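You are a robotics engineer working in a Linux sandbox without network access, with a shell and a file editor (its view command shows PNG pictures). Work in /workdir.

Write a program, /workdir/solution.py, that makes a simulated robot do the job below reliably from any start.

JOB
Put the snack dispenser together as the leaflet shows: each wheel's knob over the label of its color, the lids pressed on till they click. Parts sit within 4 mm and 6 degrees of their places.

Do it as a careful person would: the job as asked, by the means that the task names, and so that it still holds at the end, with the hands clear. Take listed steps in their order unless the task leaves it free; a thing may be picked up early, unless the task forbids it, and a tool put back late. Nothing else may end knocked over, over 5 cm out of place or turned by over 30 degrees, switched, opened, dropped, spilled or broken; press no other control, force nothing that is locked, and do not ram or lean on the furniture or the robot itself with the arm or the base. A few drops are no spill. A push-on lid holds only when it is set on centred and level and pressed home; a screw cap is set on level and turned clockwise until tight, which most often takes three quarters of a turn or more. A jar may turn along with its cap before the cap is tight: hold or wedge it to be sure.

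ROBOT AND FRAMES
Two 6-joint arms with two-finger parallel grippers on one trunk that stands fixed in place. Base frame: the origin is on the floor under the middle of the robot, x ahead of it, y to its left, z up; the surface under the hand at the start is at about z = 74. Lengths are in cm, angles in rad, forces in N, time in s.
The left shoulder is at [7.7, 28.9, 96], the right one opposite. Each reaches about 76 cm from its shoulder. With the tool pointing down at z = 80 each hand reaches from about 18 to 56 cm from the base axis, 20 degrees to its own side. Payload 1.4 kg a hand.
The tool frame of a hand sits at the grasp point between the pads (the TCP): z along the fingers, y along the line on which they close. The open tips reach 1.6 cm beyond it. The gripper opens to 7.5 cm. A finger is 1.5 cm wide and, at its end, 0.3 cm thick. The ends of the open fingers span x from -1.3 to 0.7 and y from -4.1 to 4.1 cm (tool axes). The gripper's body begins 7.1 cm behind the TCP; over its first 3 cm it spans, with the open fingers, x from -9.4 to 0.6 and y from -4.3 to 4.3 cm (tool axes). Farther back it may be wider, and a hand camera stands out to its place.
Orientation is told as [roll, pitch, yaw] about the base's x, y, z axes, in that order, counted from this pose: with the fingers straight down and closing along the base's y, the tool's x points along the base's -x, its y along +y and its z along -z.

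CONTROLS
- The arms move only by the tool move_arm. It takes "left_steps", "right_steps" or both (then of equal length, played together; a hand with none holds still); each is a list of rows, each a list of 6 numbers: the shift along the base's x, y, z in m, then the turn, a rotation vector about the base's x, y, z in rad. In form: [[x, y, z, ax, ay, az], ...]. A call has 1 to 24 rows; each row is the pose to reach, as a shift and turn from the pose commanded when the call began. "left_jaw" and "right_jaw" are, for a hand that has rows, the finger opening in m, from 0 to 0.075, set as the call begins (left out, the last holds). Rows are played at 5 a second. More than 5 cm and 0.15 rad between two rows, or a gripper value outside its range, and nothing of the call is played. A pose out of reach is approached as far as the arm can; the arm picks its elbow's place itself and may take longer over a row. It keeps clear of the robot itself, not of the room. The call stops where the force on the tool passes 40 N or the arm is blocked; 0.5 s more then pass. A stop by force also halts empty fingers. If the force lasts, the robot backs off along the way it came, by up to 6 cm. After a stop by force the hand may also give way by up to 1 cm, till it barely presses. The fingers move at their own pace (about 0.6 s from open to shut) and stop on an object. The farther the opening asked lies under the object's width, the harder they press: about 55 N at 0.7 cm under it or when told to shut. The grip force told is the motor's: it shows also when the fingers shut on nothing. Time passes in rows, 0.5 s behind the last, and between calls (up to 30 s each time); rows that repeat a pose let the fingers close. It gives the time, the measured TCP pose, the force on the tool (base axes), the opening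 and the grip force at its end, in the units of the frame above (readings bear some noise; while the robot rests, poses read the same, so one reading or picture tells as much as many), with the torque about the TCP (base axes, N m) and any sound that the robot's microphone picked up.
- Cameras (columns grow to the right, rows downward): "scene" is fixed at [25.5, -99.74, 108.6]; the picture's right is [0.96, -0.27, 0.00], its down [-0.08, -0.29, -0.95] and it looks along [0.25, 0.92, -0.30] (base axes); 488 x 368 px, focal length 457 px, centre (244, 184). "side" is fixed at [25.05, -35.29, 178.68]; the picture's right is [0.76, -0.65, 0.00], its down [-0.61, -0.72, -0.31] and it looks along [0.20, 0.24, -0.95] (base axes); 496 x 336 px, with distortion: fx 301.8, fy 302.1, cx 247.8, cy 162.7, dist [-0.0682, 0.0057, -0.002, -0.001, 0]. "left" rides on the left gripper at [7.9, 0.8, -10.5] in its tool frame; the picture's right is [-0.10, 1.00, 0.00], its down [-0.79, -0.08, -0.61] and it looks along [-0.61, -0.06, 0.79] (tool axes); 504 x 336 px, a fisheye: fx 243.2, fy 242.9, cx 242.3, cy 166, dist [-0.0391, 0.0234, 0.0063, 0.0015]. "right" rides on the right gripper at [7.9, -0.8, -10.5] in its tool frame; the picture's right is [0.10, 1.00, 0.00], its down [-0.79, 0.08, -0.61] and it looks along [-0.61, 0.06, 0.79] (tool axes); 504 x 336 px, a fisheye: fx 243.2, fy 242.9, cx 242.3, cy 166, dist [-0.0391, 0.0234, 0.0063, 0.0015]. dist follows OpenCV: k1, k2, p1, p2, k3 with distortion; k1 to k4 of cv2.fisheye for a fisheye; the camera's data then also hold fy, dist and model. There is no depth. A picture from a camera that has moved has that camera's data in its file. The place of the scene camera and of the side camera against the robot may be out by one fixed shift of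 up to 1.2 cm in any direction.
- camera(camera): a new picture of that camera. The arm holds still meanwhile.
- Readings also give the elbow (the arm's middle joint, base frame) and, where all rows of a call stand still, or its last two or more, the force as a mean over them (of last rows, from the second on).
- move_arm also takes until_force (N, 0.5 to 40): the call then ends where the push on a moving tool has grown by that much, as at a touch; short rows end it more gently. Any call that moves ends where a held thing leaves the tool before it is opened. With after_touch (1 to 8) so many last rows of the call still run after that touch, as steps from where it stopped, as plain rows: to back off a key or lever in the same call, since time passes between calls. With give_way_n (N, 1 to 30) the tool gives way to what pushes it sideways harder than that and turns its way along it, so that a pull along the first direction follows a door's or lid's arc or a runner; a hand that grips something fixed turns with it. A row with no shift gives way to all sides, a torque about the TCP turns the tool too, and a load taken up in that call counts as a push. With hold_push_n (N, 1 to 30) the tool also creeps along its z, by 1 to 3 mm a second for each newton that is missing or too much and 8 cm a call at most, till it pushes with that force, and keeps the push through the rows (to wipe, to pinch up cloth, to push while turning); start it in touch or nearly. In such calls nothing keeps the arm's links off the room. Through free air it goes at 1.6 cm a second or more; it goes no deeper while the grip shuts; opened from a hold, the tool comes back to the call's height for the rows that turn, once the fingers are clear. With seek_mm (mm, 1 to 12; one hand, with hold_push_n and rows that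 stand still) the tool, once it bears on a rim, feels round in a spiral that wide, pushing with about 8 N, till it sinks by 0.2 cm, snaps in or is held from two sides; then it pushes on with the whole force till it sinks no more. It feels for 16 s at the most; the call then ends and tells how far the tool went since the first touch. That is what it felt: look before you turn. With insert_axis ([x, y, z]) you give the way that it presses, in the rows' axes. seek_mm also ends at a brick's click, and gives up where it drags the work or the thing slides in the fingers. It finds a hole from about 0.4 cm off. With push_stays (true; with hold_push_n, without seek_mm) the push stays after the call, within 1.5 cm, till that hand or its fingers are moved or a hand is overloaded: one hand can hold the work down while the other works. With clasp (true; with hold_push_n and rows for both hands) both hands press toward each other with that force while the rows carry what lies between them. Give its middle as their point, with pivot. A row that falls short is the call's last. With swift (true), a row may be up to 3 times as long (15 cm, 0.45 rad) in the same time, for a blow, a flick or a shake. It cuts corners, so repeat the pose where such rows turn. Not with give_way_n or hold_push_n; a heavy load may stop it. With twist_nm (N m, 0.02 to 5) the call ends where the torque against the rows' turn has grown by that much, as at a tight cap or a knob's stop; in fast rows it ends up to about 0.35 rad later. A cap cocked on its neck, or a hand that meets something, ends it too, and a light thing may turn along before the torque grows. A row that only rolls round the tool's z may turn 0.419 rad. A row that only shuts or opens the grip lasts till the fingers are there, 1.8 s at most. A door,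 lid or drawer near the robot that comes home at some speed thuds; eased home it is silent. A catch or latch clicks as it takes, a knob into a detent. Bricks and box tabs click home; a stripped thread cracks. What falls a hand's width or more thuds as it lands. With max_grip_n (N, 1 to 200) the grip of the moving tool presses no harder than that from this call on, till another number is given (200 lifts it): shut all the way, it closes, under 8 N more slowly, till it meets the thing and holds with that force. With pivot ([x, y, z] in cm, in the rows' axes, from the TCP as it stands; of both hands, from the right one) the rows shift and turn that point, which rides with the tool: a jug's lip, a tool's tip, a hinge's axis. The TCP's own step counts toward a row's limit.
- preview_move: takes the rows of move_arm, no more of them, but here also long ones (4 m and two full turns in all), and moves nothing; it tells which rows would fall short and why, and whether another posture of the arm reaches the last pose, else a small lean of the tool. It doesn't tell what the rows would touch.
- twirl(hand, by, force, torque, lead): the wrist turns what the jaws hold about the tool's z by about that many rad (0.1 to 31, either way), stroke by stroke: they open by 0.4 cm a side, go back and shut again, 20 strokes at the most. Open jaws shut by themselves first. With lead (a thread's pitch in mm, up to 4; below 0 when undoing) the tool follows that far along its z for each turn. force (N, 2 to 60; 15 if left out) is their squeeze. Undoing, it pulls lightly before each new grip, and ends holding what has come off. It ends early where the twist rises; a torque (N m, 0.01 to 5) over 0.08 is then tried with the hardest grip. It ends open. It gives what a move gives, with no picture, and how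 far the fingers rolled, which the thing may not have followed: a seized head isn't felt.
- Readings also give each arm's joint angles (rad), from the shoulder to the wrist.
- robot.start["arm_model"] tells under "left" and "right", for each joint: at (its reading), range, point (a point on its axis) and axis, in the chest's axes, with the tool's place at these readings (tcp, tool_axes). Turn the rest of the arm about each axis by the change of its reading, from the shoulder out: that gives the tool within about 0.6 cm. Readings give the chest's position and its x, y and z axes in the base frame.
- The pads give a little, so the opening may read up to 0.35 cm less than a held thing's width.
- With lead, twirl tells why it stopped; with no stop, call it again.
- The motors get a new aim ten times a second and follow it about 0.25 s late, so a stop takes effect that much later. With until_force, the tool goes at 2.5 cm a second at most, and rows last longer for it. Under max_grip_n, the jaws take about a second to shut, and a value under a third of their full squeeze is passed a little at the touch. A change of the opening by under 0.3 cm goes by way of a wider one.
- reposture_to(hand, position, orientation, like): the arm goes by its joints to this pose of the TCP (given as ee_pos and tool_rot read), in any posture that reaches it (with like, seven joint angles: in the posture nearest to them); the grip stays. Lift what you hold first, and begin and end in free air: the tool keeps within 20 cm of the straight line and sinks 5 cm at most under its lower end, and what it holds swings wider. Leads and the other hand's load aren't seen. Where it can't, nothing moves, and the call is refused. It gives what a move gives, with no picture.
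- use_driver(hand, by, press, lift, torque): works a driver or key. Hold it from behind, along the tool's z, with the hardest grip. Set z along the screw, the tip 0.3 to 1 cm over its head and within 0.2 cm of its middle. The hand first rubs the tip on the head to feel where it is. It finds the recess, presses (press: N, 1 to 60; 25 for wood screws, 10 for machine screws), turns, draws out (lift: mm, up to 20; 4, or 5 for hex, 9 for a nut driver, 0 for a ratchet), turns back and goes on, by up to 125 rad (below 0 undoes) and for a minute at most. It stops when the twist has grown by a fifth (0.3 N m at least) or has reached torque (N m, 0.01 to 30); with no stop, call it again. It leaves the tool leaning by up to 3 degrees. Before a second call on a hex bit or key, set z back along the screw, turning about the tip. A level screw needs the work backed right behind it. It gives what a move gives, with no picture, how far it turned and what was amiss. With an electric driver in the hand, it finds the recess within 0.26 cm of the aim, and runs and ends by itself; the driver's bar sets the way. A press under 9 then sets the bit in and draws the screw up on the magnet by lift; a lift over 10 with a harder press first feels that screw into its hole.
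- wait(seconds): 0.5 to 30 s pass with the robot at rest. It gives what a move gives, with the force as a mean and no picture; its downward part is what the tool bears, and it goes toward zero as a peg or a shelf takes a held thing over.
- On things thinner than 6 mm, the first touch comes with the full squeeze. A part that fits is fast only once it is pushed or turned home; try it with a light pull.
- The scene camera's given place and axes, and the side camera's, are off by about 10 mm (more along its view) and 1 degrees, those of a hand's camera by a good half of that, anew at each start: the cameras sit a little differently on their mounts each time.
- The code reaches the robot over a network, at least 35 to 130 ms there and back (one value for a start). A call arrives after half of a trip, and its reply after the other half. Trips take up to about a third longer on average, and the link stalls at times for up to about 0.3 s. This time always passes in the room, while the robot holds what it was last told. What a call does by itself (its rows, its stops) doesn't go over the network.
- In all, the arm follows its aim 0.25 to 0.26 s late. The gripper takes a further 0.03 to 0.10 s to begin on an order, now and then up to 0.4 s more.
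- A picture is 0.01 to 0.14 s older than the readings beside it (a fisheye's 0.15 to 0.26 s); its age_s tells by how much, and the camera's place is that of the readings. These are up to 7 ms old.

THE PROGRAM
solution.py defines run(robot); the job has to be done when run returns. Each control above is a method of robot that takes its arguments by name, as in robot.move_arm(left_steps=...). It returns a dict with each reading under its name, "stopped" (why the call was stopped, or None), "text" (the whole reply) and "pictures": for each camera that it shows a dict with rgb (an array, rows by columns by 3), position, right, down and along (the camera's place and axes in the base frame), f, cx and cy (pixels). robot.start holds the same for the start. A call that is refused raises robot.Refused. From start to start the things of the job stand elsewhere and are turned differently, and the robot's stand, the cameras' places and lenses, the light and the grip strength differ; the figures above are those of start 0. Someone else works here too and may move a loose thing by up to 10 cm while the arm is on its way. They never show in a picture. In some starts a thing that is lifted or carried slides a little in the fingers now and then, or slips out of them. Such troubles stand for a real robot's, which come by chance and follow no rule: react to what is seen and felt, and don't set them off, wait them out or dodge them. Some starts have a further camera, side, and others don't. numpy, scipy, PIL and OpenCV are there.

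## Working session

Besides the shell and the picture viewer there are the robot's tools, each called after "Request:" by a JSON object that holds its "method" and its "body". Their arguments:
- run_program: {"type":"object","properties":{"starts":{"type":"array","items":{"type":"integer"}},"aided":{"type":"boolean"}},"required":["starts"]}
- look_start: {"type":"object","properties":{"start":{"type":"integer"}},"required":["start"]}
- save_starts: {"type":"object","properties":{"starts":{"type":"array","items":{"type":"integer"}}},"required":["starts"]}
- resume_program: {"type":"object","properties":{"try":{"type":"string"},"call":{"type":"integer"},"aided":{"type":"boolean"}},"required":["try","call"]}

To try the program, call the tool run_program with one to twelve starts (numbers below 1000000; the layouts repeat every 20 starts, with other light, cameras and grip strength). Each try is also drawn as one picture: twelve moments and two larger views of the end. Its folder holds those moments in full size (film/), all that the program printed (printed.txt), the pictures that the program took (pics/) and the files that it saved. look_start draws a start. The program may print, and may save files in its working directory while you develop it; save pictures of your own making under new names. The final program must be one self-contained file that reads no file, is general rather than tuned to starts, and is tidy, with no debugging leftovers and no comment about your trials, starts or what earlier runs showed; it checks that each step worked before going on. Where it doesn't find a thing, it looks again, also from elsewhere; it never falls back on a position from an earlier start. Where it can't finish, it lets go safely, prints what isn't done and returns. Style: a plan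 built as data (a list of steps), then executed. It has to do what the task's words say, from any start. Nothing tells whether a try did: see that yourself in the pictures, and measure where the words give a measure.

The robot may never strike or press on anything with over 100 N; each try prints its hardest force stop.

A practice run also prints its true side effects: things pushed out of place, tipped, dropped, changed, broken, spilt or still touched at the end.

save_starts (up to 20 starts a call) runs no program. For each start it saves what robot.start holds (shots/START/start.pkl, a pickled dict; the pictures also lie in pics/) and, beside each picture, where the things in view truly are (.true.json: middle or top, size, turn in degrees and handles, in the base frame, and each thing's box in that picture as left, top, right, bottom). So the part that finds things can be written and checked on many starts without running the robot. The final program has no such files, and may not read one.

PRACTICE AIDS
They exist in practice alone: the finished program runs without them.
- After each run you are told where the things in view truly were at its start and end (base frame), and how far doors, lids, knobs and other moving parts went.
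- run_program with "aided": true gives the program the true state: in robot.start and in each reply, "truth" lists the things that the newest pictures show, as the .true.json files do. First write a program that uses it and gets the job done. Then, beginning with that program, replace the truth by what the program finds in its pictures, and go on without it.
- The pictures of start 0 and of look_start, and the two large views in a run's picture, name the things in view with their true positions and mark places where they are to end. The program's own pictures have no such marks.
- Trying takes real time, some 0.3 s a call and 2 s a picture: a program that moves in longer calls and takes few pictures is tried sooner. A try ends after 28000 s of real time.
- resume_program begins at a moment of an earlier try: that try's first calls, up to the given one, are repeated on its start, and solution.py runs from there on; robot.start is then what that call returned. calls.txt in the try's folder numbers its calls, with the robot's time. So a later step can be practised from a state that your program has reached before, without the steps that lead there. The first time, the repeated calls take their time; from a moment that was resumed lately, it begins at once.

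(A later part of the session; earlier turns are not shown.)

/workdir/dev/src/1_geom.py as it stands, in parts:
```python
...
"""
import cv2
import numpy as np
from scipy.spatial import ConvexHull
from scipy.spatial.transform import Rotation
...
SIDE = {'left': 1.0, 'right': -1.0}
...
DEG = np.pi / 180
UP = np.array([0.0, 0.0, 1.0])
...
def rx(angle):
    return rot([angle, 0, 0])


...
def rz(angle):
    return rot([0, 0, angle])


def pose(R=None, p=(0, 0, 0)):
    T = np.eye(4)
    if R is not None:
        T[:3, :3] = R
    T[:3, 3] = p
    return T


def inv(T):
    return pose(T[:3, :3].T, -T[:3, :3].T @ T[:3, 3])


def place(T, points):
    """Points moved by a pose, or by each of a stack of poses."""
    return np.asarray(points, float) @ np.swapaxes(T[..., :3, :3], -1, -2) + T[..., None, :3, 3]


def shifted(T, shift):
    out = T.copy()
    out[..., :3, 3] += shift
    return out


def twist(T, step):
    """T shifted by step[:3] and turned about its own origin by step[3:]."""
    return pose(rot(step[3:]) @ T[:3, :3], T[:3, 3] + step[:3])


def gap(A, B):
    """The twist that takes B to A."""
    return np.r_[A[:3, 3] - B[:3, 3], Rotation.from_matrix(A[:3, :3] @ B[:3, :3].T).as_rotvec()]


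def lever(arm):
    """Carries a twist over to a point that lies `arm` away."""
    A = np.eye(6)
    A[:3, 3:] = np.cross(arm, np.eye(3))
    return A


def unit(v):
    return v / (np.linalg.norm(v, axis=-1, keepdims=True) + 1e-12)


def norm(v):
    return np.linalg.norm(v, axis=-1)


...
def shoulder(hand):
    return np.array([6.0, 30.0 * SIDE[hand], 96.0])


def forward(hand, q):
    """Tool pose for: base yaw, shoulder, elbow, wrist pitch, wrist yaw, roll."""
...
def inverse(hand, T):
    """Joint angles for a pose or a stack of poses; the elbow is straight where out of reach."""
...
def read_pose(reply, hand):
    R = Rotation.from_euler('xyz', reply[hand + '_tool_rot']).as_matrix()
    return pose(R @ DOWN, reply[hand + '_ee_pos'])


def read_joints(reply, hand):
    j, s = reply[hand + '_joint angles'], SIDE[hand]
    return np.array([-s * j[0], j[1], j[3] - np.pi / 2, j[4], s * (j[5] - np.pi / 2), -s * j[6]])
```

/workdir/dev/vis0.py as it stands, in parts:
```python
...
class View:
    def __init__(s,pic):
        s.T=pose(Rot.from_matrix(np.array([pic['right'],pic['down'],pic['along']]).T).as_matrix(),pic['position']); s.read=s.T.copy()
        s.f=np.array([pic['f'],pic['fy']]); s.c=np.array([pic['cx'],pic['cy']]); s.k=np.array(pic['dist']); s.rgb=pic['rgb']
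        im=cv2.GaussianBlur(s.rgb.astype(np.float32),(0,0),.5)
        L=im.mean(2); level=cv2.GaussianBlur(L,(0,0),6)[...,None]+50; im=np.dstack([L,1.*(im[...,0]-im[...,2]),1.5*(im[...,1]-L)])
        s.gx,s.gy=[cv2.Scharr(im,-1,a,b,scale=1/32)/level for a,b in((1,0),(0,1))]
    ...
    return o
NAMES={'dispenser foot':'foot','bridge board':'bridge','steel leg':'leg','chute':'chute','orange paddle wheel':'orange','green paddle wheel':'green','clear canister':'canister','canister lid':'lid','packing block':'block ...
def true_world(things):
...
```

View /workdir/start0/pics/000_scene.png

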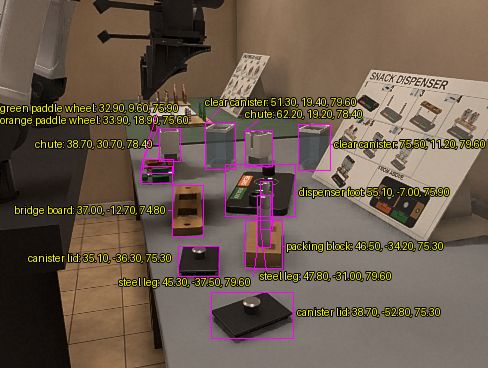

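```bash
mkdir -p /workdir/dev/src; cd /workdir/dev/src; cat > 2_shapes.py <<'EOF'


# -------------------------------------------------------------------- shapes

class Shape:
    """Edges to look for, convex solids that hide edges, and boxes to keep clear of.

    An edge's `lit` points to the side of it that is usually the brighter one.
    """
    SPACING = 0.35

    def __init__(self):
        self.frame = np.eye(4)
        self.rows, self.solids = [], []

    def line(self, a, b, lit=(0, 0, 0), radius=0.0):
        a, b = place(self.frame, [a, b])
        length = norm(b - a)
        n = max(1, int((length - 0.3) / self.SPACING))
        for t in 0.5 + (np.arange(n) - (n - 1) / 2) / n * max(length - 0.3, 0) / length:
            self.rows.append(np.r_[a + t * (b - a), (b - a) / length, self.frame[:3, :3] @ lit, radius])

    def arc(self, centre, r, lit=0, start=0.0, sweep=2 * np.pi):
        n = int(max(12 * sweep / (2 * np.pi), r * sweep / self.SPACING))
        R = self.frame[:3, :3]
        for angle in start + (np.arange(n) + 0.5) / n * sweep:
            u = np.array([np.cos(angle), np.sin(angle), 0])
            self.rows.append(np.r_[place(self.frame, [centre + r * u])[0], R @ np.cross(UP, u), R @ u * lit, 0])

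    def rect(self, centre, hx, hy, lit=0, r=0.0):
        for k, (a, b) in enumerate([(hx, hy), (hy, hx)] * 2):
            R = rz(k * np.pi / 2)
            self.line(centre + R @ [a, r - b, 0], centre + R @ [a, b - r, 0], R[:, 0] * lit)
            if r:
                self.arc(centre + R @ [a - r, b - r, 0], r, lit, k * np.pi / 2, np.pi / 2)

    def posts(self, hx, hy, low, high):
        for x, y in product((-hx, hx), (-hy, hy)):
            self.line((x, y, low), (x, y, high))

    def rod(self, x, r, low, high):
        for side in (-r, r):
            self.line((x, 0, low), (x, 0, high), radius=side)
        self.hull([(x + r * np.cos(a), r * np.sin(a), z) for a in np.arange(8) * np.pi / 4 for z in (low, high)])

    def hull(self, points):
        planes = ConvexHull(place(self.frame, points)).equations
        self.solids.append(planes[np.unique(planes.round(4), axis=0, return_index=True)[1]])

    def block(self, xs, ys, zs):
        self.hull(list(product(xs, ys, zs)))

    def slab(self, hx, hy, r, height):
        self.hull([(i * (hx - a), j * (hy - b), z) for i, j in product((-1, 1), repeat=2)
                   for a, b in ((0, 0.8 * r), (0.8 * r, 0)) for z in (0, height)])

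    def finish(self, *boxes):
        """Each box is given by its lowest and highest x, y and z."""
        rows = np.array(self.rows)
        self.points, self.ways, self.lit, self.radius = rows[:, :3], rows[:, 3:6], rows[:, 6:9], rows[:, 9]
        most = max([len(planes) for planes in self.solids] + [1])
        self.planes = np.array([np.vstack([planes] + [planes[:1]] * (most - len(planes)))
                                for planes in self.solids]).reshape(-1, most, 4)
        self.boxes = np.array(boxes, float).reshape(-1, 3, 2)
        self.skin = np.vstack([np.zeros((0, 3))] + [box_skin(box) for box in self.boxes])
        return self


def box_skin(box):
    grid = np.array(list(product(*[np.linspace(a, b, 2 + int((b - a) / 2.2)) for a, b in box])))
    return grid[np.isclose(grid[:, :, None], box).any((1, 2))]


def both(half):
    return -half, half


SOCKET_X, CHUTE_X = 10.8, 4.7
LABEL_Y, LABEL_Z = -4.76, 1.68


def foot_shape():
    s = Shape()
    s.slab(12.94, 6.42, 1.6, 1.68)
    s.rect((0, 0, 1.68), 12.91, 6.39, 1, 1.6)
    s.rect((0, 0, 0.18), 12.94, 6.42, 1, 1.6)
    for k in (-1, 1):
        s.rod(k * SOCKET_X, 1.54, 1.68, 3.8)
        s.arc((k * SOCKET_X, 0, 3.8), 1.54)
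        s.arc((k * SOCKET_X, 0, 3.8), 1.02, 1)
        s.arc((k * SOCKET_X, 0, 1.68), 1.54, 1)
        s.rect((k * CHUTE_X, LABEL_Y, LABEL_Z), 4.035, 1.24, -1)
    return s.finish([both(13), both(6.5), (0, 1.8)],
                    *[[(x - 1.5, x + 1.5), both(1.5), (1.8, 3.8)] for x in both(SOCKET_X)])


def bridge_shape():
    s = Shape()
    s.slab(12.47, 2.8, 0.9, 1.6)
    s.rect((0, 0, 0.06), 12.46, 2.78, 0, 0.9)
    s.rect((0, 0, 1.6), 12.5, 2.82, 0, 0.9)
    for k in (-1, 1):
        s.arc((k * SOCKET_X, 0, 1.6), 0.62, 1)
        s.rect((k * CHUTE_X, 0, 1.6), 2.25, 1.85, 1)
    return s.finish([both(12.5), both(2.8), (0, 1.6)])


def block_shape():
    s = Shape()
    s.block(both(6.5), both(2.8), (0, 2.6))
    s.posts(6.5, 2.8, 0, 2.6)
    for z in (0.13, 2.6):
        s.rect((0, 0, z), 6.5, 2.8)
    return s.finish([both(6.5), both(2.8), (0, 2.6)])


def leg_shape():
    s = Shape()
    s.rod(0, 0.98, 0, 8.5)
    s.rod(0, 0.58, 8.5, 10.3)
    for z, r in ((0, 0.98), (8.52, 0.98), (10.48, 0.47)):
        s.arc((0, 0, z), r)
    return s.finish([both(1), both(1), (0, 8.5)], [both(0.6), both(0.6), (8.5, 10.5)])


def chute_shape():
    s = Shape()
    hx, hy, wall, slot, low, floor, top = 2.8, 2.6, 0.31, 0.55, 2.4, 4.6, 8.8
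    s.block(both(2.2), both(1.8), (0, low))
    s.block(both(hx), both(hy), (low, floor))
    s.posts(2.2, 1.8, 0, low)
    s.rect((0, 0, 0), 2.2, 1.8)
    s.posts(hx, hy, low, top)
    s.rect((0, 0, low), hx, hy)
    for i in (-1, 1):
        s.block((i * hx, i * (hx - wall)), both(hy), (floor, top))
        s.line((i * hx, -hy, top), (i * hx, hy, top), (-i, 0, 0))
        s.line((i * (hx - wall), wall - hy, top), (i * (hx - wall), hy - wall, top), (i, 0, 0))
        s.line((-slot, i * hy, floor), (slot, i * hy, floor))
        for j in (-1, 1):
            s.block((i * slot, i * hx), (j * hy, j * (hy - wall)), (floor, top))
            for inset, lit in ((0, -j), (wall, j)):
                y = j * (hy - inset)
                s.line((i * (slot + 0.5), y, top), (i * (hx - inset), y, top), (0, lit, 0))
                s.line((i * slot, y, floor), (i * slot, y, top - 0.75))
    return s.finish([both(hx), both(hy), (low, top)], [both(2.2), both(1.8), (0, low)])


def canister_shape():
    s = Shape()
    hx, hy, wall, low, rim, top = 4.24, 2.93, 0.34, 1.29, 10.44, 11.2
    for i in (-1, 1):
        s.block((i * hx, i * (hx - wall)), both(hy), (rim, top))
        s.block(both(hx), (i * hy, i * (hy - wall)), (rim, top))
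    s.rect((0, 0, top), hx, hy, -1)
    s.rect((0, 0, top), hx - wall, hy - wall, 1)
    s.rect((0, 0, rim), hx, hy)
    s.rect((0, 0, rim), hx - wall, hy - wall)
    s.posts(4.2, 2.9, low, rim)
    s.rect((0, 0, low), 4.2, 2.9)
    s.rect((0, 0, 0.08), 2.45, 2.23)
    s.rect((0, 0, 1.49), 2.17, 1.96)
    return s.finish([both(4.2), both(2.9), (low, top)], [both(2.45), both(2.25), (0, low)])


def lid_shape():
    s = Shape()
    s.block(both(4.33), both(3.02), (0.64, 0.97))
    s.block(both(3.8), both(2.41), (0, 0.64))
    s.rect((0, 0, 0.97), 4.33, 3.02, 1)
    s.rect((0, 0, 0.64), 4.33, 3.02, 1)
    s.rect((0, 0, 0), 3.8, 2.41, 1)
    s.rod(0, 0.83, 0.97, 2.22)
    s.arc((0, 0, 2.52), 1.05, -1)
    s.arc((0, 0, 0.97), 0.83, 1)
    return s.finish([both(4.3), both(3), (0, 1)], [both(1), both(1), (1, 2.7)])


def wheel_shape(paddles):
    s = Shape()
    axle = s.frame = pose(rx(-np.pi / 2))
    s.rod(0, 1.31, -3.67, -2.4)
    s.rod(0, 0.35, -2.4, -1.19)
    s.rod(0, 0.35, 2.93, 3.8)
    for z, r in ((-3.67, 1.31), (-2.4, 1.31), (3.8, 0.35)):
        s.arc((0, 0, z), r)
    for k in range(paddles):
        s.frame = axle @ pose(rz(np.pi / 2 + np.pi * (1 + 2 * k) / paddles))
        s.block((0, 2.1), both(0.08), (-1.19, 2.93))
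        s.line((2.1, 0, -1.19), (2.1, 0, 2.93))
        for z in (-1.19, 2.93):
            s.line((0.7, 0, z), (2.1, 0, z))
    return s.finish([both(1.9), (-1.2, 2.9), both(1.6)], [both(1.2), (-3.7, -2.4), both(1.2)],
                    [both(0.4), (-2.4, 3.8), both(0.4)])


SHAPES = {'foot': foot_shape(), 'bridge': bridge_shape(), 'block': block_shape(), 'leg': leg_shape(),
          'chute': chute_shape(), 'canister': canister_shape(), 'lid': lid_shape(),
          'orange': wheel_shape(4), 'green': wheel_shape(6)}
REST_HEIGHT = {'orange': 1.58, 'green': 1.88}

FINGER_INNER = [(-0.47, 0.02, 1.5), (-1.75, 0.01, 0), (-3.27, 0.11, -1.7), (-4.9, 0.24, -3.4)]
FINGER_OUTER = [(0.64, 0.25, 1.4), (0.64, 0.51, 0), (0.64, 0.74, -1.3), (0.65, 1.31, -2.7), (0.65, 1.86, -4)]


@lru_cache(64)
def finger_outline(width):
    s = Shape()
    for k in (-1, 1):
        s.frame = pose(np.diag([1, k, 1]), (0, k * width / 2, 0))
        for outline, lit in ((FINGER_INNER, -1), (FINGER_OUTER, 1)):
            for a, b in zip(outline, outline[1:]):
                s.line(a, b, (0, lit, 0))
        for y in (0.1, 0.2):
            s.line((0.51, y - 0.05, 1.6), (0.51, y + 0.05, 1.6), (0, 0, 1))
    return s.finish()


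@lru_cache(64)
def hand_solid(width):
    """What the hand hides from a camera."""
    s = Shape()
    s.line((0, 0, 0), UP)
    for k in (-1, 1):
        s.frame = pose(np.diag([1, k, 1]), (0, k * width / 2, 0))
        s.hull([(0.8, -0.15, 1.8), (-0.6, -0.15, 1.8), (0.8, 0.45, 1.8), (-0.6, 0.45, 1.8), (0.9, -0.15, -7),
                (0.9, 3.2, -7), (-8, -0.15, -7), (-8, 3.2, -7), (0.9, 2.8, -5)])
    s.frame = np.eye(4)
    s.block((-9.5, 1.5), both(6), (-14, -6.3))
    return s.finish()


@lru_cache(64)
def hand_balls(width):
    """Balls (x, y, z, radius) that fill the hand."""
    balls = []
    for z, back, thick in ((1.45, -0.7, 0.3), (0.8, -1.2, 0.4), (0, -1.9, 0.52), (-1, -2.9, 0.8),
                           (-2, -4, 1.2), (-3.4, -5.8, 1.8), (-5.4, -9.2, 2.8)):
        r = thick / 2
        for x in np.linspace(back + r, 0.7 - r, 2 + int((0.7 - back) / (1.0 + thick))):
            balls += [(x, k * (width / 2 + r), z, r) for k in (-1, 1)]
    balls += [(x, y, -7.6, 1.6) for x in (-8, -5.6, -3.2, -0.8) for y in np.linspace(-4.2, 4.2, 5)]
    balls += [(-4.4, 0, z, 3.3) for z in (-11, -14, -17)]
    balls += [(-8, 0, -9.5, 2.2), (-8.5, 0, -16.6, 3.2), (1.5, 0, -10, 1.8), (4.8, 0, -10.6, 1.6), (8.3, 0, -11.2, 2.6)]
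    return np.array(balls)
EOF
cat > 3_vision.py <<'EOF'


# -------------------------------------------------------------------- vision

Edges = namedtuple('Edges', 'points pixels normals slopes lit weights')
Fit = namedtuple('Fit', 'step info pull support count')


def camera_pose(picture):
    axes = np.array([picture['right'], picture['down'], picture['along']]).T
    return pose(Rotation.from_matrix(axes).as_matrix(), picture['position'])


def hidden(points, eye, bodies):
    """Which points the solids of the (shape, pose) pairs hide from the eye."""
    out = np.zeros(len(points), bool)
    for shape, T in bodies:
        if len(shape.planes) and len(points):
            local = place(inv(T), points)
            depth = -(shape.planes[..., :3] @ local.T + shape.planes[..., 3:] + 0.03)
            rate = shape.planes[..., :3] @ (place(inv(T), [eye]) - local).T + 1e-12
            t = depth / rate
            out |= (np.where(rate < 0, t, 0).max(1) < np.where(rate > 0, t, 1).min(1).clip(max=1)).any(0)
    return out


def match(offsets, strengths, expected, sigma):
    """The likely offset of each edge point, and how sure that is."""
    p = strengths * np.exp(-0.5 * ((offsets - expected[:, None]) / sigma) ** 2)
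    total = p.sum(1)
    return (p * offsets).sum(1) / (total + 1e-9), total / (total + 0.15)


class View:
    """A fisheye picture and the pose T that its camera is believed to have."""

    def __init__(self, picture):
        self.T = camera_pose(picture)
        self.focal = np.array([picture['f'], picture.get('fy', picture['f'])])
        self.centre = np.array([picture['cx'], picture['cy']])
        self.bend = np.r_[np.array(picture['dist'])[::-1], 1]
        self.rgb = cv2.GaussianBlur(picture['rgb'].astype(np.float32), (0, 0), 0.5)
        self.size = np.array(self.rgb.shape[1::-1])
        light = self.rgb.mean(2)
        level = cv2.GaussianBlur(light, (0, 0), 6)[..., None] + 50
        colours = np.dstack([light, self.rgb[..., 0] - self.rgb[..., 2], 1.5 * (self.rgb[..., 1] - light)])
        self.gx, self.gy = [cv2.Scharr(colours, -1, *order, scale=1 / 32) / level for order in ((1, 0), (0, 1))]

    def pixels(self, points):
        c = (points - self.T[:3, 3]) @ self.T[:3, :3]
        r = np.hypot(c[..., 0], c[..., 1]) + 1e-9
        angle = np.minimum(np.arctan2(r, c[..., 2]), 1.5)
        return c[..., :2] * (angle * np.polyval(self.bend, angle ** 2) / r)[..., None] * self.focal + self.centre

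    def inside(self, pixels):
        return ((pixels > 3) & (pixels < self.size - 4)).all(-1) & (norm(pixels - self.centre) < 262)

    def edges(self, shape, T, hiders):
        """The shape's edge points in view; slopes are pixels per twist of the shape."""
        eye = self.T[:3, 3]
        points, ways = place(T, shape.points), shape.ways @ T[:3, :3].T
        across = np.cross(ways, unit(points - eye))
        points = points + unit(across) * shape.radius[:, None]
        keep = np.flatnonzero(self.inside(self.pixels(points)) & (norm(across) > 0.3))
        keep = keep[~hidden(points[keep], eye, [(shape, T)] + hiders)]
        points, pixels = points[keep], self.pixels(points[keep])
        moves = np.stack([(self.pixels(points + 0.01 * axis) - pixels) / 0.01 for axis in np.eye(3)], -1)
        along = np.einsum('nij,nj->ni', moves, ways[keep])
        normals = unit(along)[:, ::-1] * [-1, 1]
        lit = np.sign(np.einsum('ni,nij,nj->n', normals, moves, shape.lit[keep] @ T[:3, :3].T))
        slopes = np.concatenate([moves, np.cross((points - T[:3, 3])[:, None], moves)], -1)
        return Edges(points, pixels, normals, slopes, lit, np.minimum(1, norm(along) * Shape.SPACING / 4))

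    def peaks(self, edges, reach):
        """Offsets and strengths of the picture's edges along each normal."""
        steps = np.arange(-reach - 0.5, reach + 0.6, 0.5)
        n = edges.normals
        tangents = n[:, ::-1] * [1, -1]
        gx = gy = 0
        for shift in (-1.3, 0, 1.3):
            at = ((edges.pixels + shift * tangents)[:, None] + steps[:, None] * n[:, None]).astype(np.float32)
            gx = gx + cv2.remap(self.gx, at, None, cv2.INTER_CUBIC) / 3
            gy = gy + cv2.remap(self.gy, at, None, cv2.INTER_CUBIC) / 3
        across, along = [gx * u[:, 0, None, None] + gy * u[:, 1, None, None] for u in (n, tangents)]
        size = norm(across)
        before, here, after = size[:, :-2], size[:, 1:-1], size[:, 2:]
        strengths = ((here > before) & (here >= after)) * here ** 2 / (here ** 2 + 0.015 ** 2)
        strengths *= np.exp(-(norm(along)[:, 1:-1] / (here + 1e-6) / 0.45) ** 2)
        strengths *= np.where(across[:, 1:-1, 0] * edges.lit[:, None] < -0.5 * here, 0.15, 1)
        fine = (before - after) / np.minimum(before - 2 * here + after, -1e-9)
        return steps[1:-1] + 0.25 * np.clip(fine, -1, 1), strengths

    @cached_property
    def edge_maps(self):
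        """Edge strength in eight directions, blurred much and little."""
        maps = {2.6: [], 1.2: []}
        for angle in np.arange(8) * np.pi / 8:
            c, s = np.cos(angle), np.sin(angle)
            across, along = ((self.gx * c + self.gy * s) ** 2).sum(2), ((self.gy * c - self.gx * s) ** 2).sum(2)
            strength = np.maximum(across - 3 * along, 0) / (across + 0.025 ** 2)
            for blur, layers in maps.items():
                layer = cv2.GaussianBlur(strength, (0, 0), blur)
                layers.append(np.pad(layer - cv2.blur(layer, (21, 21)), 1))
        return [np.array(layers) for layers in maps.values()]

    def search(self, edges, spread):
        """The twist, of those that the spread allows, that lays most edge points on edges."""
        pick = slice(None, None, 1 + len(edges.points) // 110)
        pixels, slopes, normals = edges.pixels[pick], edges.slopes[pick], edges.normals[pick]
        layer = np.round(np.arctan2(normals[:, 1], normals[:, 0]) / np.pi * 8).astype(int) % 8
        values, vectors = np.linalg.eigh(spread)
        root = vectors * np.sqrt(np.maximum(values, 0))
        rng = np.random.default_rng(0)
        best = np.zeros((1, 6))
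        for level, scale, tries, keep in ((0, 1.1, 1500, 40), (0, 0.3, 25, 30), (1, 0.15, 30, 15), (1, 0.07, 40, 1)):
            draws = np.vstack([best, np.repeat(best, tries, 0) + scale * rng.normal(size=(len(best) * tries, 6))])
            at = np.clip(np.round(pixels + np.einsum('nij,kj->kni', slopes, draws @ root.T, optimize=True)) + 1,
                         0, self.size + 1).astype(int)
            score = self.edge_maps[level][layer, at[..., 1], at[..., 0]].mean(1) - 0.001 * (draws ** 2).sum(1)
            best = draws[np.argsort(-score)[:keep]]
        return root @ best[0]

    def fit(self, shape, T, spread, hiders):
        """Fits the shape near T. Gives the twist, and its evidence in information form."""
        edges = self.edges(shape, T, hiders)
        if len(edges.points) < 12:
            return None
        doubt = np.sqrt(np.einsum('nij,jk,nik->', edges.slopes, spread, edges.slopes) / len(edges.points))
        step = self.search(edges, spread) if doubt > 3 else np.zeros(6)
        for reach, sigmas in ((5, (2.2, 1.9, 1.6, 1.4, 1.2)), (3, (1.1, 1.0, 0.9, 0.8, 0.7, 0.7))):
            edges = self.edges(shape, twist(T, step), hiders)
            if len(edges.points) < 12:
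                return None
            offsets, strengths = self.peaks(edges, reach)
            H = np.einsum('ni,nij->nj', edges.normals, edges.slopes)
            offsets = offsets + (H @ step)[:, None]
            for sigma in sigmas:
                found, sure = match(offsets, strengths, H @ step, sigma)
                weighted = H.T * sure * edges.weights / max(sigma, 1.0) ** 2
                info, pull = weighted @ H, weighted @ found
                step = spread @ np.linalg.solve(np.eye(6) + info @ spread, pull)
        return Fit(step, info, pull, np.average(sure, weights=edges.weights), edges.weights.sum())
EOF
sed -i 's/^import cv2$/from collections import namedtuple\nfrom functools import cached_property, lru_cache\nfrom itertools import product\n\nimport cv2/' 1_geom.py
cd /workdir; python3 - <<'EOF'
import pickle,numpy as np
np.set_printoptions(precision=3,suppress=True,linewidth=170)
exec(open('dev/src/1_geom.py').read()+open('dev/src/2_shapes.py').read()+open('dev/src/3_vision.py').read())
for s in range(0,20,3):
    d=pickle.load(open(f'shots/{s}/start.pkl','rb'))
    h='left'
    M=inv(read_pose(d,h))@camera_pose(d['pictures'][h])
    print(s,d['chest position'],np.array(d['chest axes'])[0],M[:3,3],M[:3,2],abs(inverse(h,read_pose(d,h))-read_joints(d,h)).max(),d['pictures'][h]['rgb'].shape,d['pictures'][h]['f'],d['left_ee_pos'])
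print(d.keys()); print(d['pictures']['left'].keys())
EOF
```

```text
0 [0.01, 0.0, 96.0] [ 1. -0.  0.] [  7.907   0.811 -10.398] [-0.611 -0.06   0.789] 0.0015882255062068529 (336, 504, 3) 243.2 [31.32, 11.52, 96.01]
3 [0.0, -0.0, 96.0] [ 1. -0.  0.] [  7.912   0.782 -10.451] [-0.609 -0.06   0.791] 0.0015738042790183204 (336, 504, 3) 243.2 [31.93, 23.41, 99.13]
6 [-0.01, -0.0, 96.01] [ 1. -0.  0.] [  7.926   0.771 -10.423] [-0.608 -0.06   0.792] 0.0022916942256516054 (336, 504, 3) 243.2 [26.29, 45.92, 96.01]
9 [0.01, 0.01, 96.0] [ 1. -0.  0.] [  7.892   0.787 -10.425] [-0.61 -0.06  0.79] 0.0014673471490620482 (336, 504, 3) 243.2 [30.64, 24.97, 99.46]
12 [-0.02, 0.02, 95.99] [ 1. -0.  0.] [  7.893   0.804 -10.449] [-0.608 -0.059  0.792] 0.0012659619463388228 (336, 504, 3) 243.2 [33.74, 20.67, 98.41]
15 [0.0, 0.01, 96.0] [ 1. -0.  0.] [  7.95    0.791 -10.407] [-0.608 -0.06   0.792] 0.0020758745740621087 (336, 504, 3) 243.2 [33.84, 20.74, 96.0]
18 [-0.01, -0.0, 95.99] [1. 0. 0.] [  7.917   0.788 -10.459] [-0.609 -0.056  0.791] 0.0017995495702579634 (336, 504, 3) 243.2 [28.12, 57.18, 95.91]
dict_keys(['stopped', 'text', 'time_s', 'left_ee_pos', 'left_tool_rot', 'left_contact_force', 'left_moment', 'left_width', 'left_finger_force', 'left_joint angles', 'left_elbow', 'right_ee_pos', 'right_tool_rot', 'right_contact_force', 'right_moment', 'right_width', 'right_finger_force', 'right_joint angles', 'right_elbow', 'chest position', 'chest axes', 'pictures', 'arm_model'])
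dict_keys(['position', 'right', 'down', 'along', 'f', 'cx', 'cy', 'fy', 'dist', 'model', 'age_s', 'rgb'])
```

```bash
cd /workdir/dev/src; cat > 4_world.py <<'EOF'


# --------------------------------------------------------------- world model

def variances(shift, turn):
    """A twist's covariance from its deviations in cm and degrees."""
    return np.diag(np.r_[np.broadcast_to(shift, 3), np.broadcast_to(turn, 3) * DEG] ** 2)


class Node:
    """A frame whose pose T in its parent is estimated."""
    size = 6
    slope = np.eye(6)

    def __init__(self, parent, T):
        self.parent, self.T = parent, T

    def nudge(self, step):
        self.T = twist(self.T, step)


class Chain(Node):
    """An arm's joints, read with offsets and sagging under the arm's weight."""
    size = 9

    def __init__(self, parent, hand, reading):
        self.parent, self.hand, self.reading = parent, hand, reading
        self.errors = np.r_[np.zeros(6), 0.1 * DEG, 0.1 * DEG, 0.9 * DEG]

    def bent(self, reading, errors):
        q = inverse(self.hand, reading)
        wrist = 0.6 * np.cos(q[1] + q[2] + q[3])
        elbow = 4.9 * np.cos(q[1] + q[2] - 0.24) + wrist
        sag = errors[6:] * [8.4 * np.sin(q[1]) + elbow, elbow, wrist]
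        true = forward(self.hand, q + errors[:6] + np.r_[0, sag, 0, 0])
        return shifted(true @ inv(forward(self.hand, q)) @ reading, -shoulder(self.hand))

    @property
    def T(self):
        return self.bent(self.reading, self.errors)

    @property
    def slope(self):
        T = self.T
        return np.array([gap(self.bent(self.reading, self.errors + d), T) for d in 1e-5 * np.eye(9)]).T / 1e-5

    def nudge(self, step):
        self.errors = self.errors + step


class Thing(Node):
    """A part. Its parent is None on the table, the tool in a hand, or the foot once it is fitted."""

    def __init__(self, kind, T):
        super().__init__(None, T)
        self.kind, self.shape = kind, SHAPES[kind]
        self.misses = 0


Arm = namedtuple('Arm', 'base chain tool camera')


class World:
    SLACK = variances(0.07, 0.15)
    NEW = variances((3, 3, 0.01), (0.1, 0.1, 15))
    NUDGED = variances((0.25, 0.25, 0.01), (0.1, 0.1, 2.5))
    IN_HAND = variances((0.2, 0.05, 0.2), (1, 3, 1))
    SEATED = variances(0.06, 1)

    def __init__(self, start):
        self.nodes, self.things, self.arms, self.widths = [], [], {}, {}
        self.P = np.zeros((0, 0))
        for hand in SIDE:
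            reading = read_pose(start, hand)
            base = self.add(Node(None, pose(p=shoulder(hand))), variances(0.7, 1.0))
            chain = self.add(Chain(base, hand, reading), np.diag(np.r_[[2.3] * 6, 0.05, 0.07, 0.5] * DEG) ** 2)
            tool = self.add(Node(chain, np.eye(4)), self.SLACK)
            mount = inv(reading) @ camera_pose(start['pictures'][hand])
            self.arms[hand] = Arm(base, chain, tool, self.add(Node(tool, mount), variances(0.45, 0.4)))
            self.widths[hand] = start[hand + '_width']

    def add(self, node, spread):
        node.span = slice(len(self.P), len(self.P) + node.size)
        self.nodes.append(node)
        self.P = block_diag(self.P, spread)
        return node

    def loosen(self, node, spread):
        self.P[node.span, node.span] += spread

    def reset(self, node, parent, T, spread):
        """Gives the node a pose that owes nothing to earlier pictures."""
        node.parent, node.T = parent, T
        self.P[node.span] = self.P[:, node.span] = 0
        self.loosen(node, spread)

    def locate(self, node):
        """The node's pose in the room, and its twist per change of the state."""
        if node is None:
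            return np.eye(4), np.zeros((6, len(self.P)))
        above, J = self.locate(node.parent)
        T = above @ node.T
        J = lever(T[:3, 3] - above[:3, 3]) @ J
        J[:, node.span] += both_ways(above) @ node.slope
        return T, J

    def where(self, node):
        return np.eye(4) if node is None else self.where(node.parent) @ node.T

    def between(self, node, other):
        """The node's pose, and the slope of its twist against the other node."""
        (T, J), (base, K) = self.locate(node), self.locate(other)
        return T, J - lever(T[:3, 3] - base[:3, 3]) @ K

    def hand_over(self, node, parent):
        """Changes the node's parent and keeps what is known of its pose."""
        T, J = self.between(node, parent)
        above = self.where(parent)
        change = np.eye(len(self.P))
        change[node.span] = both_ways(above).T @ J
        self.P = change @ self.P @ change.T
        node.parent, node.T = parent, inv(above) @ T

    def update(self, A, info, pull):
        """Takes in evidence about the twist A @ state."""
        gain = self.P @ A.T @ np.linalg.inv(np.eye(len(A)) + info @ A @ self.P @ A.T)
        step = gain @ pull
        self.P = self.P - gain @ info @ A @ self.P
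        self.P = (self.P + self.P.T) / 2
        for node in self.nodes:
            node.nudge(step[node.span])

    def read(self, reply):
        """Takes new readings. The farther an arm went, the less its slack is the same."""
        for hand, arm in self.arms.items():
            reading = read_pose(reply, hand)
            moved = gap(reading, arm.chain.reading)
            same = np.exp(-norm(moved[:3]) / 12 - norm(moved[3:]) / 0.6 - 0.01)
            arm.chain.reading, self.widths[hand] = reading, reply[hand + '_width']
            arm.tool.T = twist(np.eye(4), same * gap(arm.tool.T, np.eye(4)))
            self.P[arm.tool.span] *= same
            self.P[:, arm.tool.span] *= same
            self.loosen(arm.tool, (1 - same ** 2) * self.SLACK)

    def tool(self, hand):
        return self.where(self.arms[hand].tool)

    def tool_at(self, hand, reading):
        arm = self.arms[hand]
        return arm.base.T @ arm.chain.bent(reading, arm.chain.errors) @ arm.tool.T

    def reading_for(self, hand, T):
        """What the arm reads when its tool truly is at T."""
        reading = T
        for _ in range(5):
            reading = reading @ inv(self.tool_at(hand, reading)) @ T
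        return reading

    def held(self, hand):
        return next((thing for thing in self.things if thing.parent is self.arms[hand].tool), None)

    def hiders(self, but=None):
        return ([(hand_solid(round(self.widths[hand], 1)), self.tool(hand)) for hand in SIDE]
                + [(thing.shape, self.where(thing)) for thing in self.things if thing is not but])

    def see_fingers(self, hand, view):
        arm = self.arms[hand]
        if self.widths[hand] > 1.8 and not self.held(hand):
            view.T = self.where(arm.camera)
            T, A = self.between(arm.tool, arm.camera)
            fit = view.fit(finger_outline(round(self.widths[hand], 2)), T, A @ self.P @ A.T, [])
            if fit and fit.support > 0.55:
                self.update(A, fit.info, fit.pull)

    def see(self, hand, view, thing, slips):
        """Fits one thing and updates the state. A slip is a spread by which it may have moved unseen."""
        camera = self.arms[hand].camera
        view.T = self.where(camera)
        T, A = self.between(thing, camera)
        known, axes, hiders = A @ self.P @ A.T, A[:, thing.span], self.hiders(thing)
        fit = None
        for slip in slips:
            loose = known + axes @ slip @ axes.T
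            fit = view.fit(thing.shape, T, loose, hiders)
            if fit is None or fit.count < 10:
                return None
            if convincing(thing.kind, fit):
                if likelihood(loose, fit) > likelihood(known, fit) + 3:
                    self.loosen(thing, slip)
                self.update(A, fit.info, fit.pull)
                thing.misses = 0
                break
        return fit


def both_ways(T):
    return np.kron(np.eye(2), T[:3, :3])


def likelihood(spread, fit):
    M = np.eye(6) + fit.info @ spread
    return 0.5 * fit.pull @ spread @ np.linalg.solve(M, fit.pull) - 0.5 * np.linalg.slogdet(M)[1]


def convincing(kind, fit):
    return fit is not None and fit.support > 0.36 + 0.9 / np.sqrt(fit.count)
EOF
sed -i 's/^from scipy.spatial import ConvexHull$/from scipy.linalg import block_diag\nfrom scipy.spatial import ConvexHull/' 1_geom.py
cat > /workdir/dev/lib.py <<'EOF'
import pickle,glob,time,sys,os
exec(''.join(open(f).read() for f in sorted(glob.glob('/workdir/dev/src/[1-9]*.py'))))
exec(open('/workdir/dev/tools.py').read())
EOF
cat > /workdir/dev/tools.py <<'EOF'
import pickle,time,os
np.set_printoptions(precision=2,suppress=True,linewidth=170)
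NAMES={'dispenser foot':'foot','bridge board':'bridge','steel leg':'leg','chute':'chute','orange paddle wheel':'orange','green paddle wheel':'green','clear canister':'canister','canister lid':'lid','packing block':'block'}
def true_world(things):
    W=[]
    for t in things:
        if t['name'] not in NAMES: continue
        n=NAMES[t['name']]; z={'leg':74.4,'green':75.88,'orange':75.58}.get(n,74.)
        W.append([n,pose(rz(np.radians(t['yaw'])),(t['centre'][0],t['centre'][1],z))])
    return W
def draw(view,world,z=2,only=None):
    o=cv2.resize((255*(view.rgb[:,:,::-1].clip(0,255)/255.)**.7).astype(np.uint8),None,fx=z,fy=z,interpolation=cv2.INTER_CUBIC)
    for t in world.things:
        if only and t not in only: continue
        m=view.edges(t.shape,world.where(t),world.hiders(t))
        if not len(m.points): continue
        pos,w=view.peaks(m,3); _,q=match(pos,w,np.zeros(len(pos)),.8)
        for p,k in zip(m.pixels,q): cv2.circle(o,tuple(int(x) for x in ((p+.5)*z-.5)*16),12,(0,255,0) if k>.5 else (0,0,255),-1,cv2.LINE_AA,4)
    return np.ascontiguousarray(o[::-1,::-1])
def tile(ims,n):
    ims=ims+[np.zeros_like(ims[0])]*(-len(ims)%n)
    return np.vstack([np.hstack(ims[i:i+n]) for i in range(0,len(ims),n)])
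def dg(v): return np.r_[v[:3]*10,np.degrees(v[3:])]
EOF
cat > /workdir/dev/t4.py <<'EOF'
exec(open('/workdir/dev/lib.py').read())
ims=[]
for s in map(int,sys.argv[1:]):
    L=pickle.load(open(f'/workdir/runs/006_start{s}/log.pkl','rb'))
    st=dict(L[0]['start'],pictures=L[0]['pics']); W=World(st); TW=true_world(L[0]['truth'])
    for n,T in TW: t=W.add(Thing(n,T),variances((.1,.1,.01),(.1,.1,.7))); W.things.append(t)
    seq=[(h,st['pictures'][h],st) for h in SIDE]+[(l['cam'],l['pic'],l['r']) for l in L[1:]]
    for h,pic,r in seq:
        t0=time.time(); W.read(r); v=View(pic); W.see_fingers(h,v); out=[]
        for t in sorted(W.things,key=lambda t:['foot','bridge','block','lid','canister','chute','green','orange','leg'].index(t.kind)):
            f=W.see(h,v,t,[W.NUDGED*.2])
            if f: out.append(f'{t.kind[:3]} {f.support:.2f}/{f.count:.0f}'+('' if convincing(t.kind,f) else '!'))
        print(s,h[0],f'{time.time()-t0:.1f}',' '.join(out)); v.T=W.where(W.arms[h].camera); ims.append(draw(v,W,1))
    print(np.array([dg(gap(t.T,T))[[0,1,5]] for t,(n,T) in zip(W.things,TW)]).T)
cv2.imwrite('/workdir/v/a.png',tile(ims[:12],3))
EOF
cd /workdir; python3 dev/t4.py 0 4
```

```text
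0 l 0.3 foo 0.68/139 bri 0.85/155 blo 0.78/46 lid 0.68/49 lid 0.72/11 can 0.36/33! can 0.70/158 chu 0.57/62 chu 0.75/117 gre 0.64/63 ora 0.66/47 leg 0.69/23 leg 0.68/21
0 r 0.2 foo 0.73/155 bri 0.82/178 blo 0.85/39 lid 0.82/65 lid 0.76/59 can 0.70/104 chu 0.67/36 gre 0.73/45 ora 0.69/36 leg 0.68/25
0 l 0.2 foo 0.69/163 bri 0.85/94 blo 0.73/22 can 0.54/56 can 0.70/191 chu 0.46/41! chu 0.81/96 gre 0.65/47 ora 0.67/45
0 r 0.1 foo 0.71/184 bri 0.85/135 blo 0.83/49 can 0.58/74 can 0.68/110 chu 0.65/64 gre 0.68/44 ora 0.68/34 leg 0.69/30 leg 0.68/28
0 l 0.1 foo 0.71/175 bri 0.86/134 blo 0.77/40 lid 0.75/41 lid 0.69/35 can 0.54/146 can 0.72/232 chu 0.68/87 gre 0.65/44 leg 0.65/20 leg 0.58/19
0 r 0.1 foo 0.71/181 bri 0.86/158 blo 0.84/66 lid 0.82/79 lid 0.81/66 can 0.55/43 can 0.67/117 chu 0.67/59 chu 0.46/20! gre 0.65/39 ora 0.65/30 leg 0.65/27
0 l 0.1 foo 0.64/155 bri 0.83/59 blo 0.74/26 can 0.54/94 can 0.70/237 chu 0.70/92 chu 0.80/61 gre 0.68/51 ora 0.75/47 leg 0.69/18 leg 0.59/11!
0 r 0.1 foo 0.76/294 blo 0.83/81 lid 0.72/19 can 0.65/139 can 0.73/180 chu 0.73/85 leg 0.69/34 leg 0.67/34
0 l 0.1 foo 0.73/252 blo 0.78/29 can 0.50/73 can 0.66/288 chu 0.71/97 chu 0.74/38
0 r 0.1 foo 0.77/179 bri 0.86/166 blo 0.84/70 can 0.51/44 can 0.63/120 chu 0.72/52 chu 0.66/44 gre 0.55/36 ora 0.68/20 leg 0.73/31 leg 0.61/22
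0 l 0.1 can 0.54/12! can 0.70/151 chu 0.64/78 chu 0.80/87
0 r 0.1 foo 0.72/65 blo 0.82/75 lid 0.81/83 lid 0.83/57 leg 0.66/29 leg 0.66/30
[[-0.28 -0.27 -0.39 -0.    0.27  0.26 -0.16 -0.25 -0.55 -0.08  0.13  0.29  0.35]
 [-0.1   0.04  0.08  0.1   0.09 -0.46 -0.31  0.44  0.12  0.24  0.26  0.22 -0.83]
 [-0.29 -0.42  0.01 -0.01  0.11  0.25 -0.    0.36  0.18  0.28 -0.33  0.15  0.25]]
4 l 0.2 foo 0.71/110 bri 0.86/133 blo 0.78/46 lid 0.70/46 lid 0.74/36 can 0.61/195 can 0.60/116 chu 0.76/90 chu 0.83/73 gre 0.50/31! ora 0.68/39 leg 0.71/22 leg 0.67/21
4 r 0.2 foo 0.77/189 bri 0.85/202 blo 0.83/38 lid 0.72/62 lid 0.81/68 can 0.67/45 can 0.53/110 chu 0.72/93 chu 0.73/97 ora 0.68/24 leg 0.71/28
4 l 0.1 foo 0.70/175 bri 0.86/93 blo 0.79/43 lid 0.58/20 can 0.67/202 can 0.62/151 chu 0.75/100 chu 0.82/45 gre 0.55/23 ora 0.68/42 leg 0.66/22 leg 0.56/21
4 r 0.2 foo 0.69/187 bri 0.86/87 blo 0.82/77 lid 0.86/14 can 0.71/150 can 0.50/89 chu 0.73/79 chu 0.79/61 gre 0.64/13 ora 0.53/18! leg 0.68/28 leg 0.71/29
4 l 0.2 foo 0.73/239 bri 0.86/131 blo 0.82/57 lid 0.72/51 lid 0.73/48 can 0.71/232 can 0.61/16 chu 0.82/50 gre 0.58/31 leg 0.67/26 leg 0.73/24
4 r 0.2 foo 0.72/167 bri 0.86/128 blo 0.81/58 lid 0.83/73 lid 0.83/30 can 0.72/128 can 0.49/61 chu 0.67/67 gre 0.67/23 leg 0.61/25 leg 0.61/26
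4 l 0.1 foo 0.68/186 blo 0.79/41 lid 0.63/12 can 0.74/249 can 0.72/212 chu 0.77/116 gre 0.68/47 leg 0.60/24 leg 0.58/19
4 r 0.1 foo 0.78/153 blo 0.84/34 can 0.71/158 can 0.55/59 gre 0.65/31 leg 0.72/35 leg 0.69/33
4 l 0.1 foo 0.80/151 blo 0.80/37 lid 0.72/15 can 0.73/253 can 0.65/162 gre 0.61/44 leg 0.68/33 leg 0.69/32
4 r 0.1 foo 0.71/163 bri 0.85/34 blo 0.83/61 lid 0.81/62 can 0.68/124 can 0.57/81 chu 0.73/55 gre 0.59/21 leg 0.68/27 leg 0.68/30
4 l 0.1 can 0.73/117 can 0.64/160 gre 0.59/41 ora 0.71/45
4 r 0.1 lid 0.82/20
[[ 0.09  0.57 -0.45 -0.26 -0.78  0.37  0.12  0.13  0.23 -0.22  0.69 -0.09  0.21]
 [ 0.09  0.2  -0.19  0.09  0.11  0.03 -0.05  0.14 -0.83 -0.7   0.54  1.   -0.21]
 [-0.16  0.1  -0.01  0.    0.49  0.21 -0.   -0.02  0.13 -0.11 -0.05  0.1  -0.08]]
```

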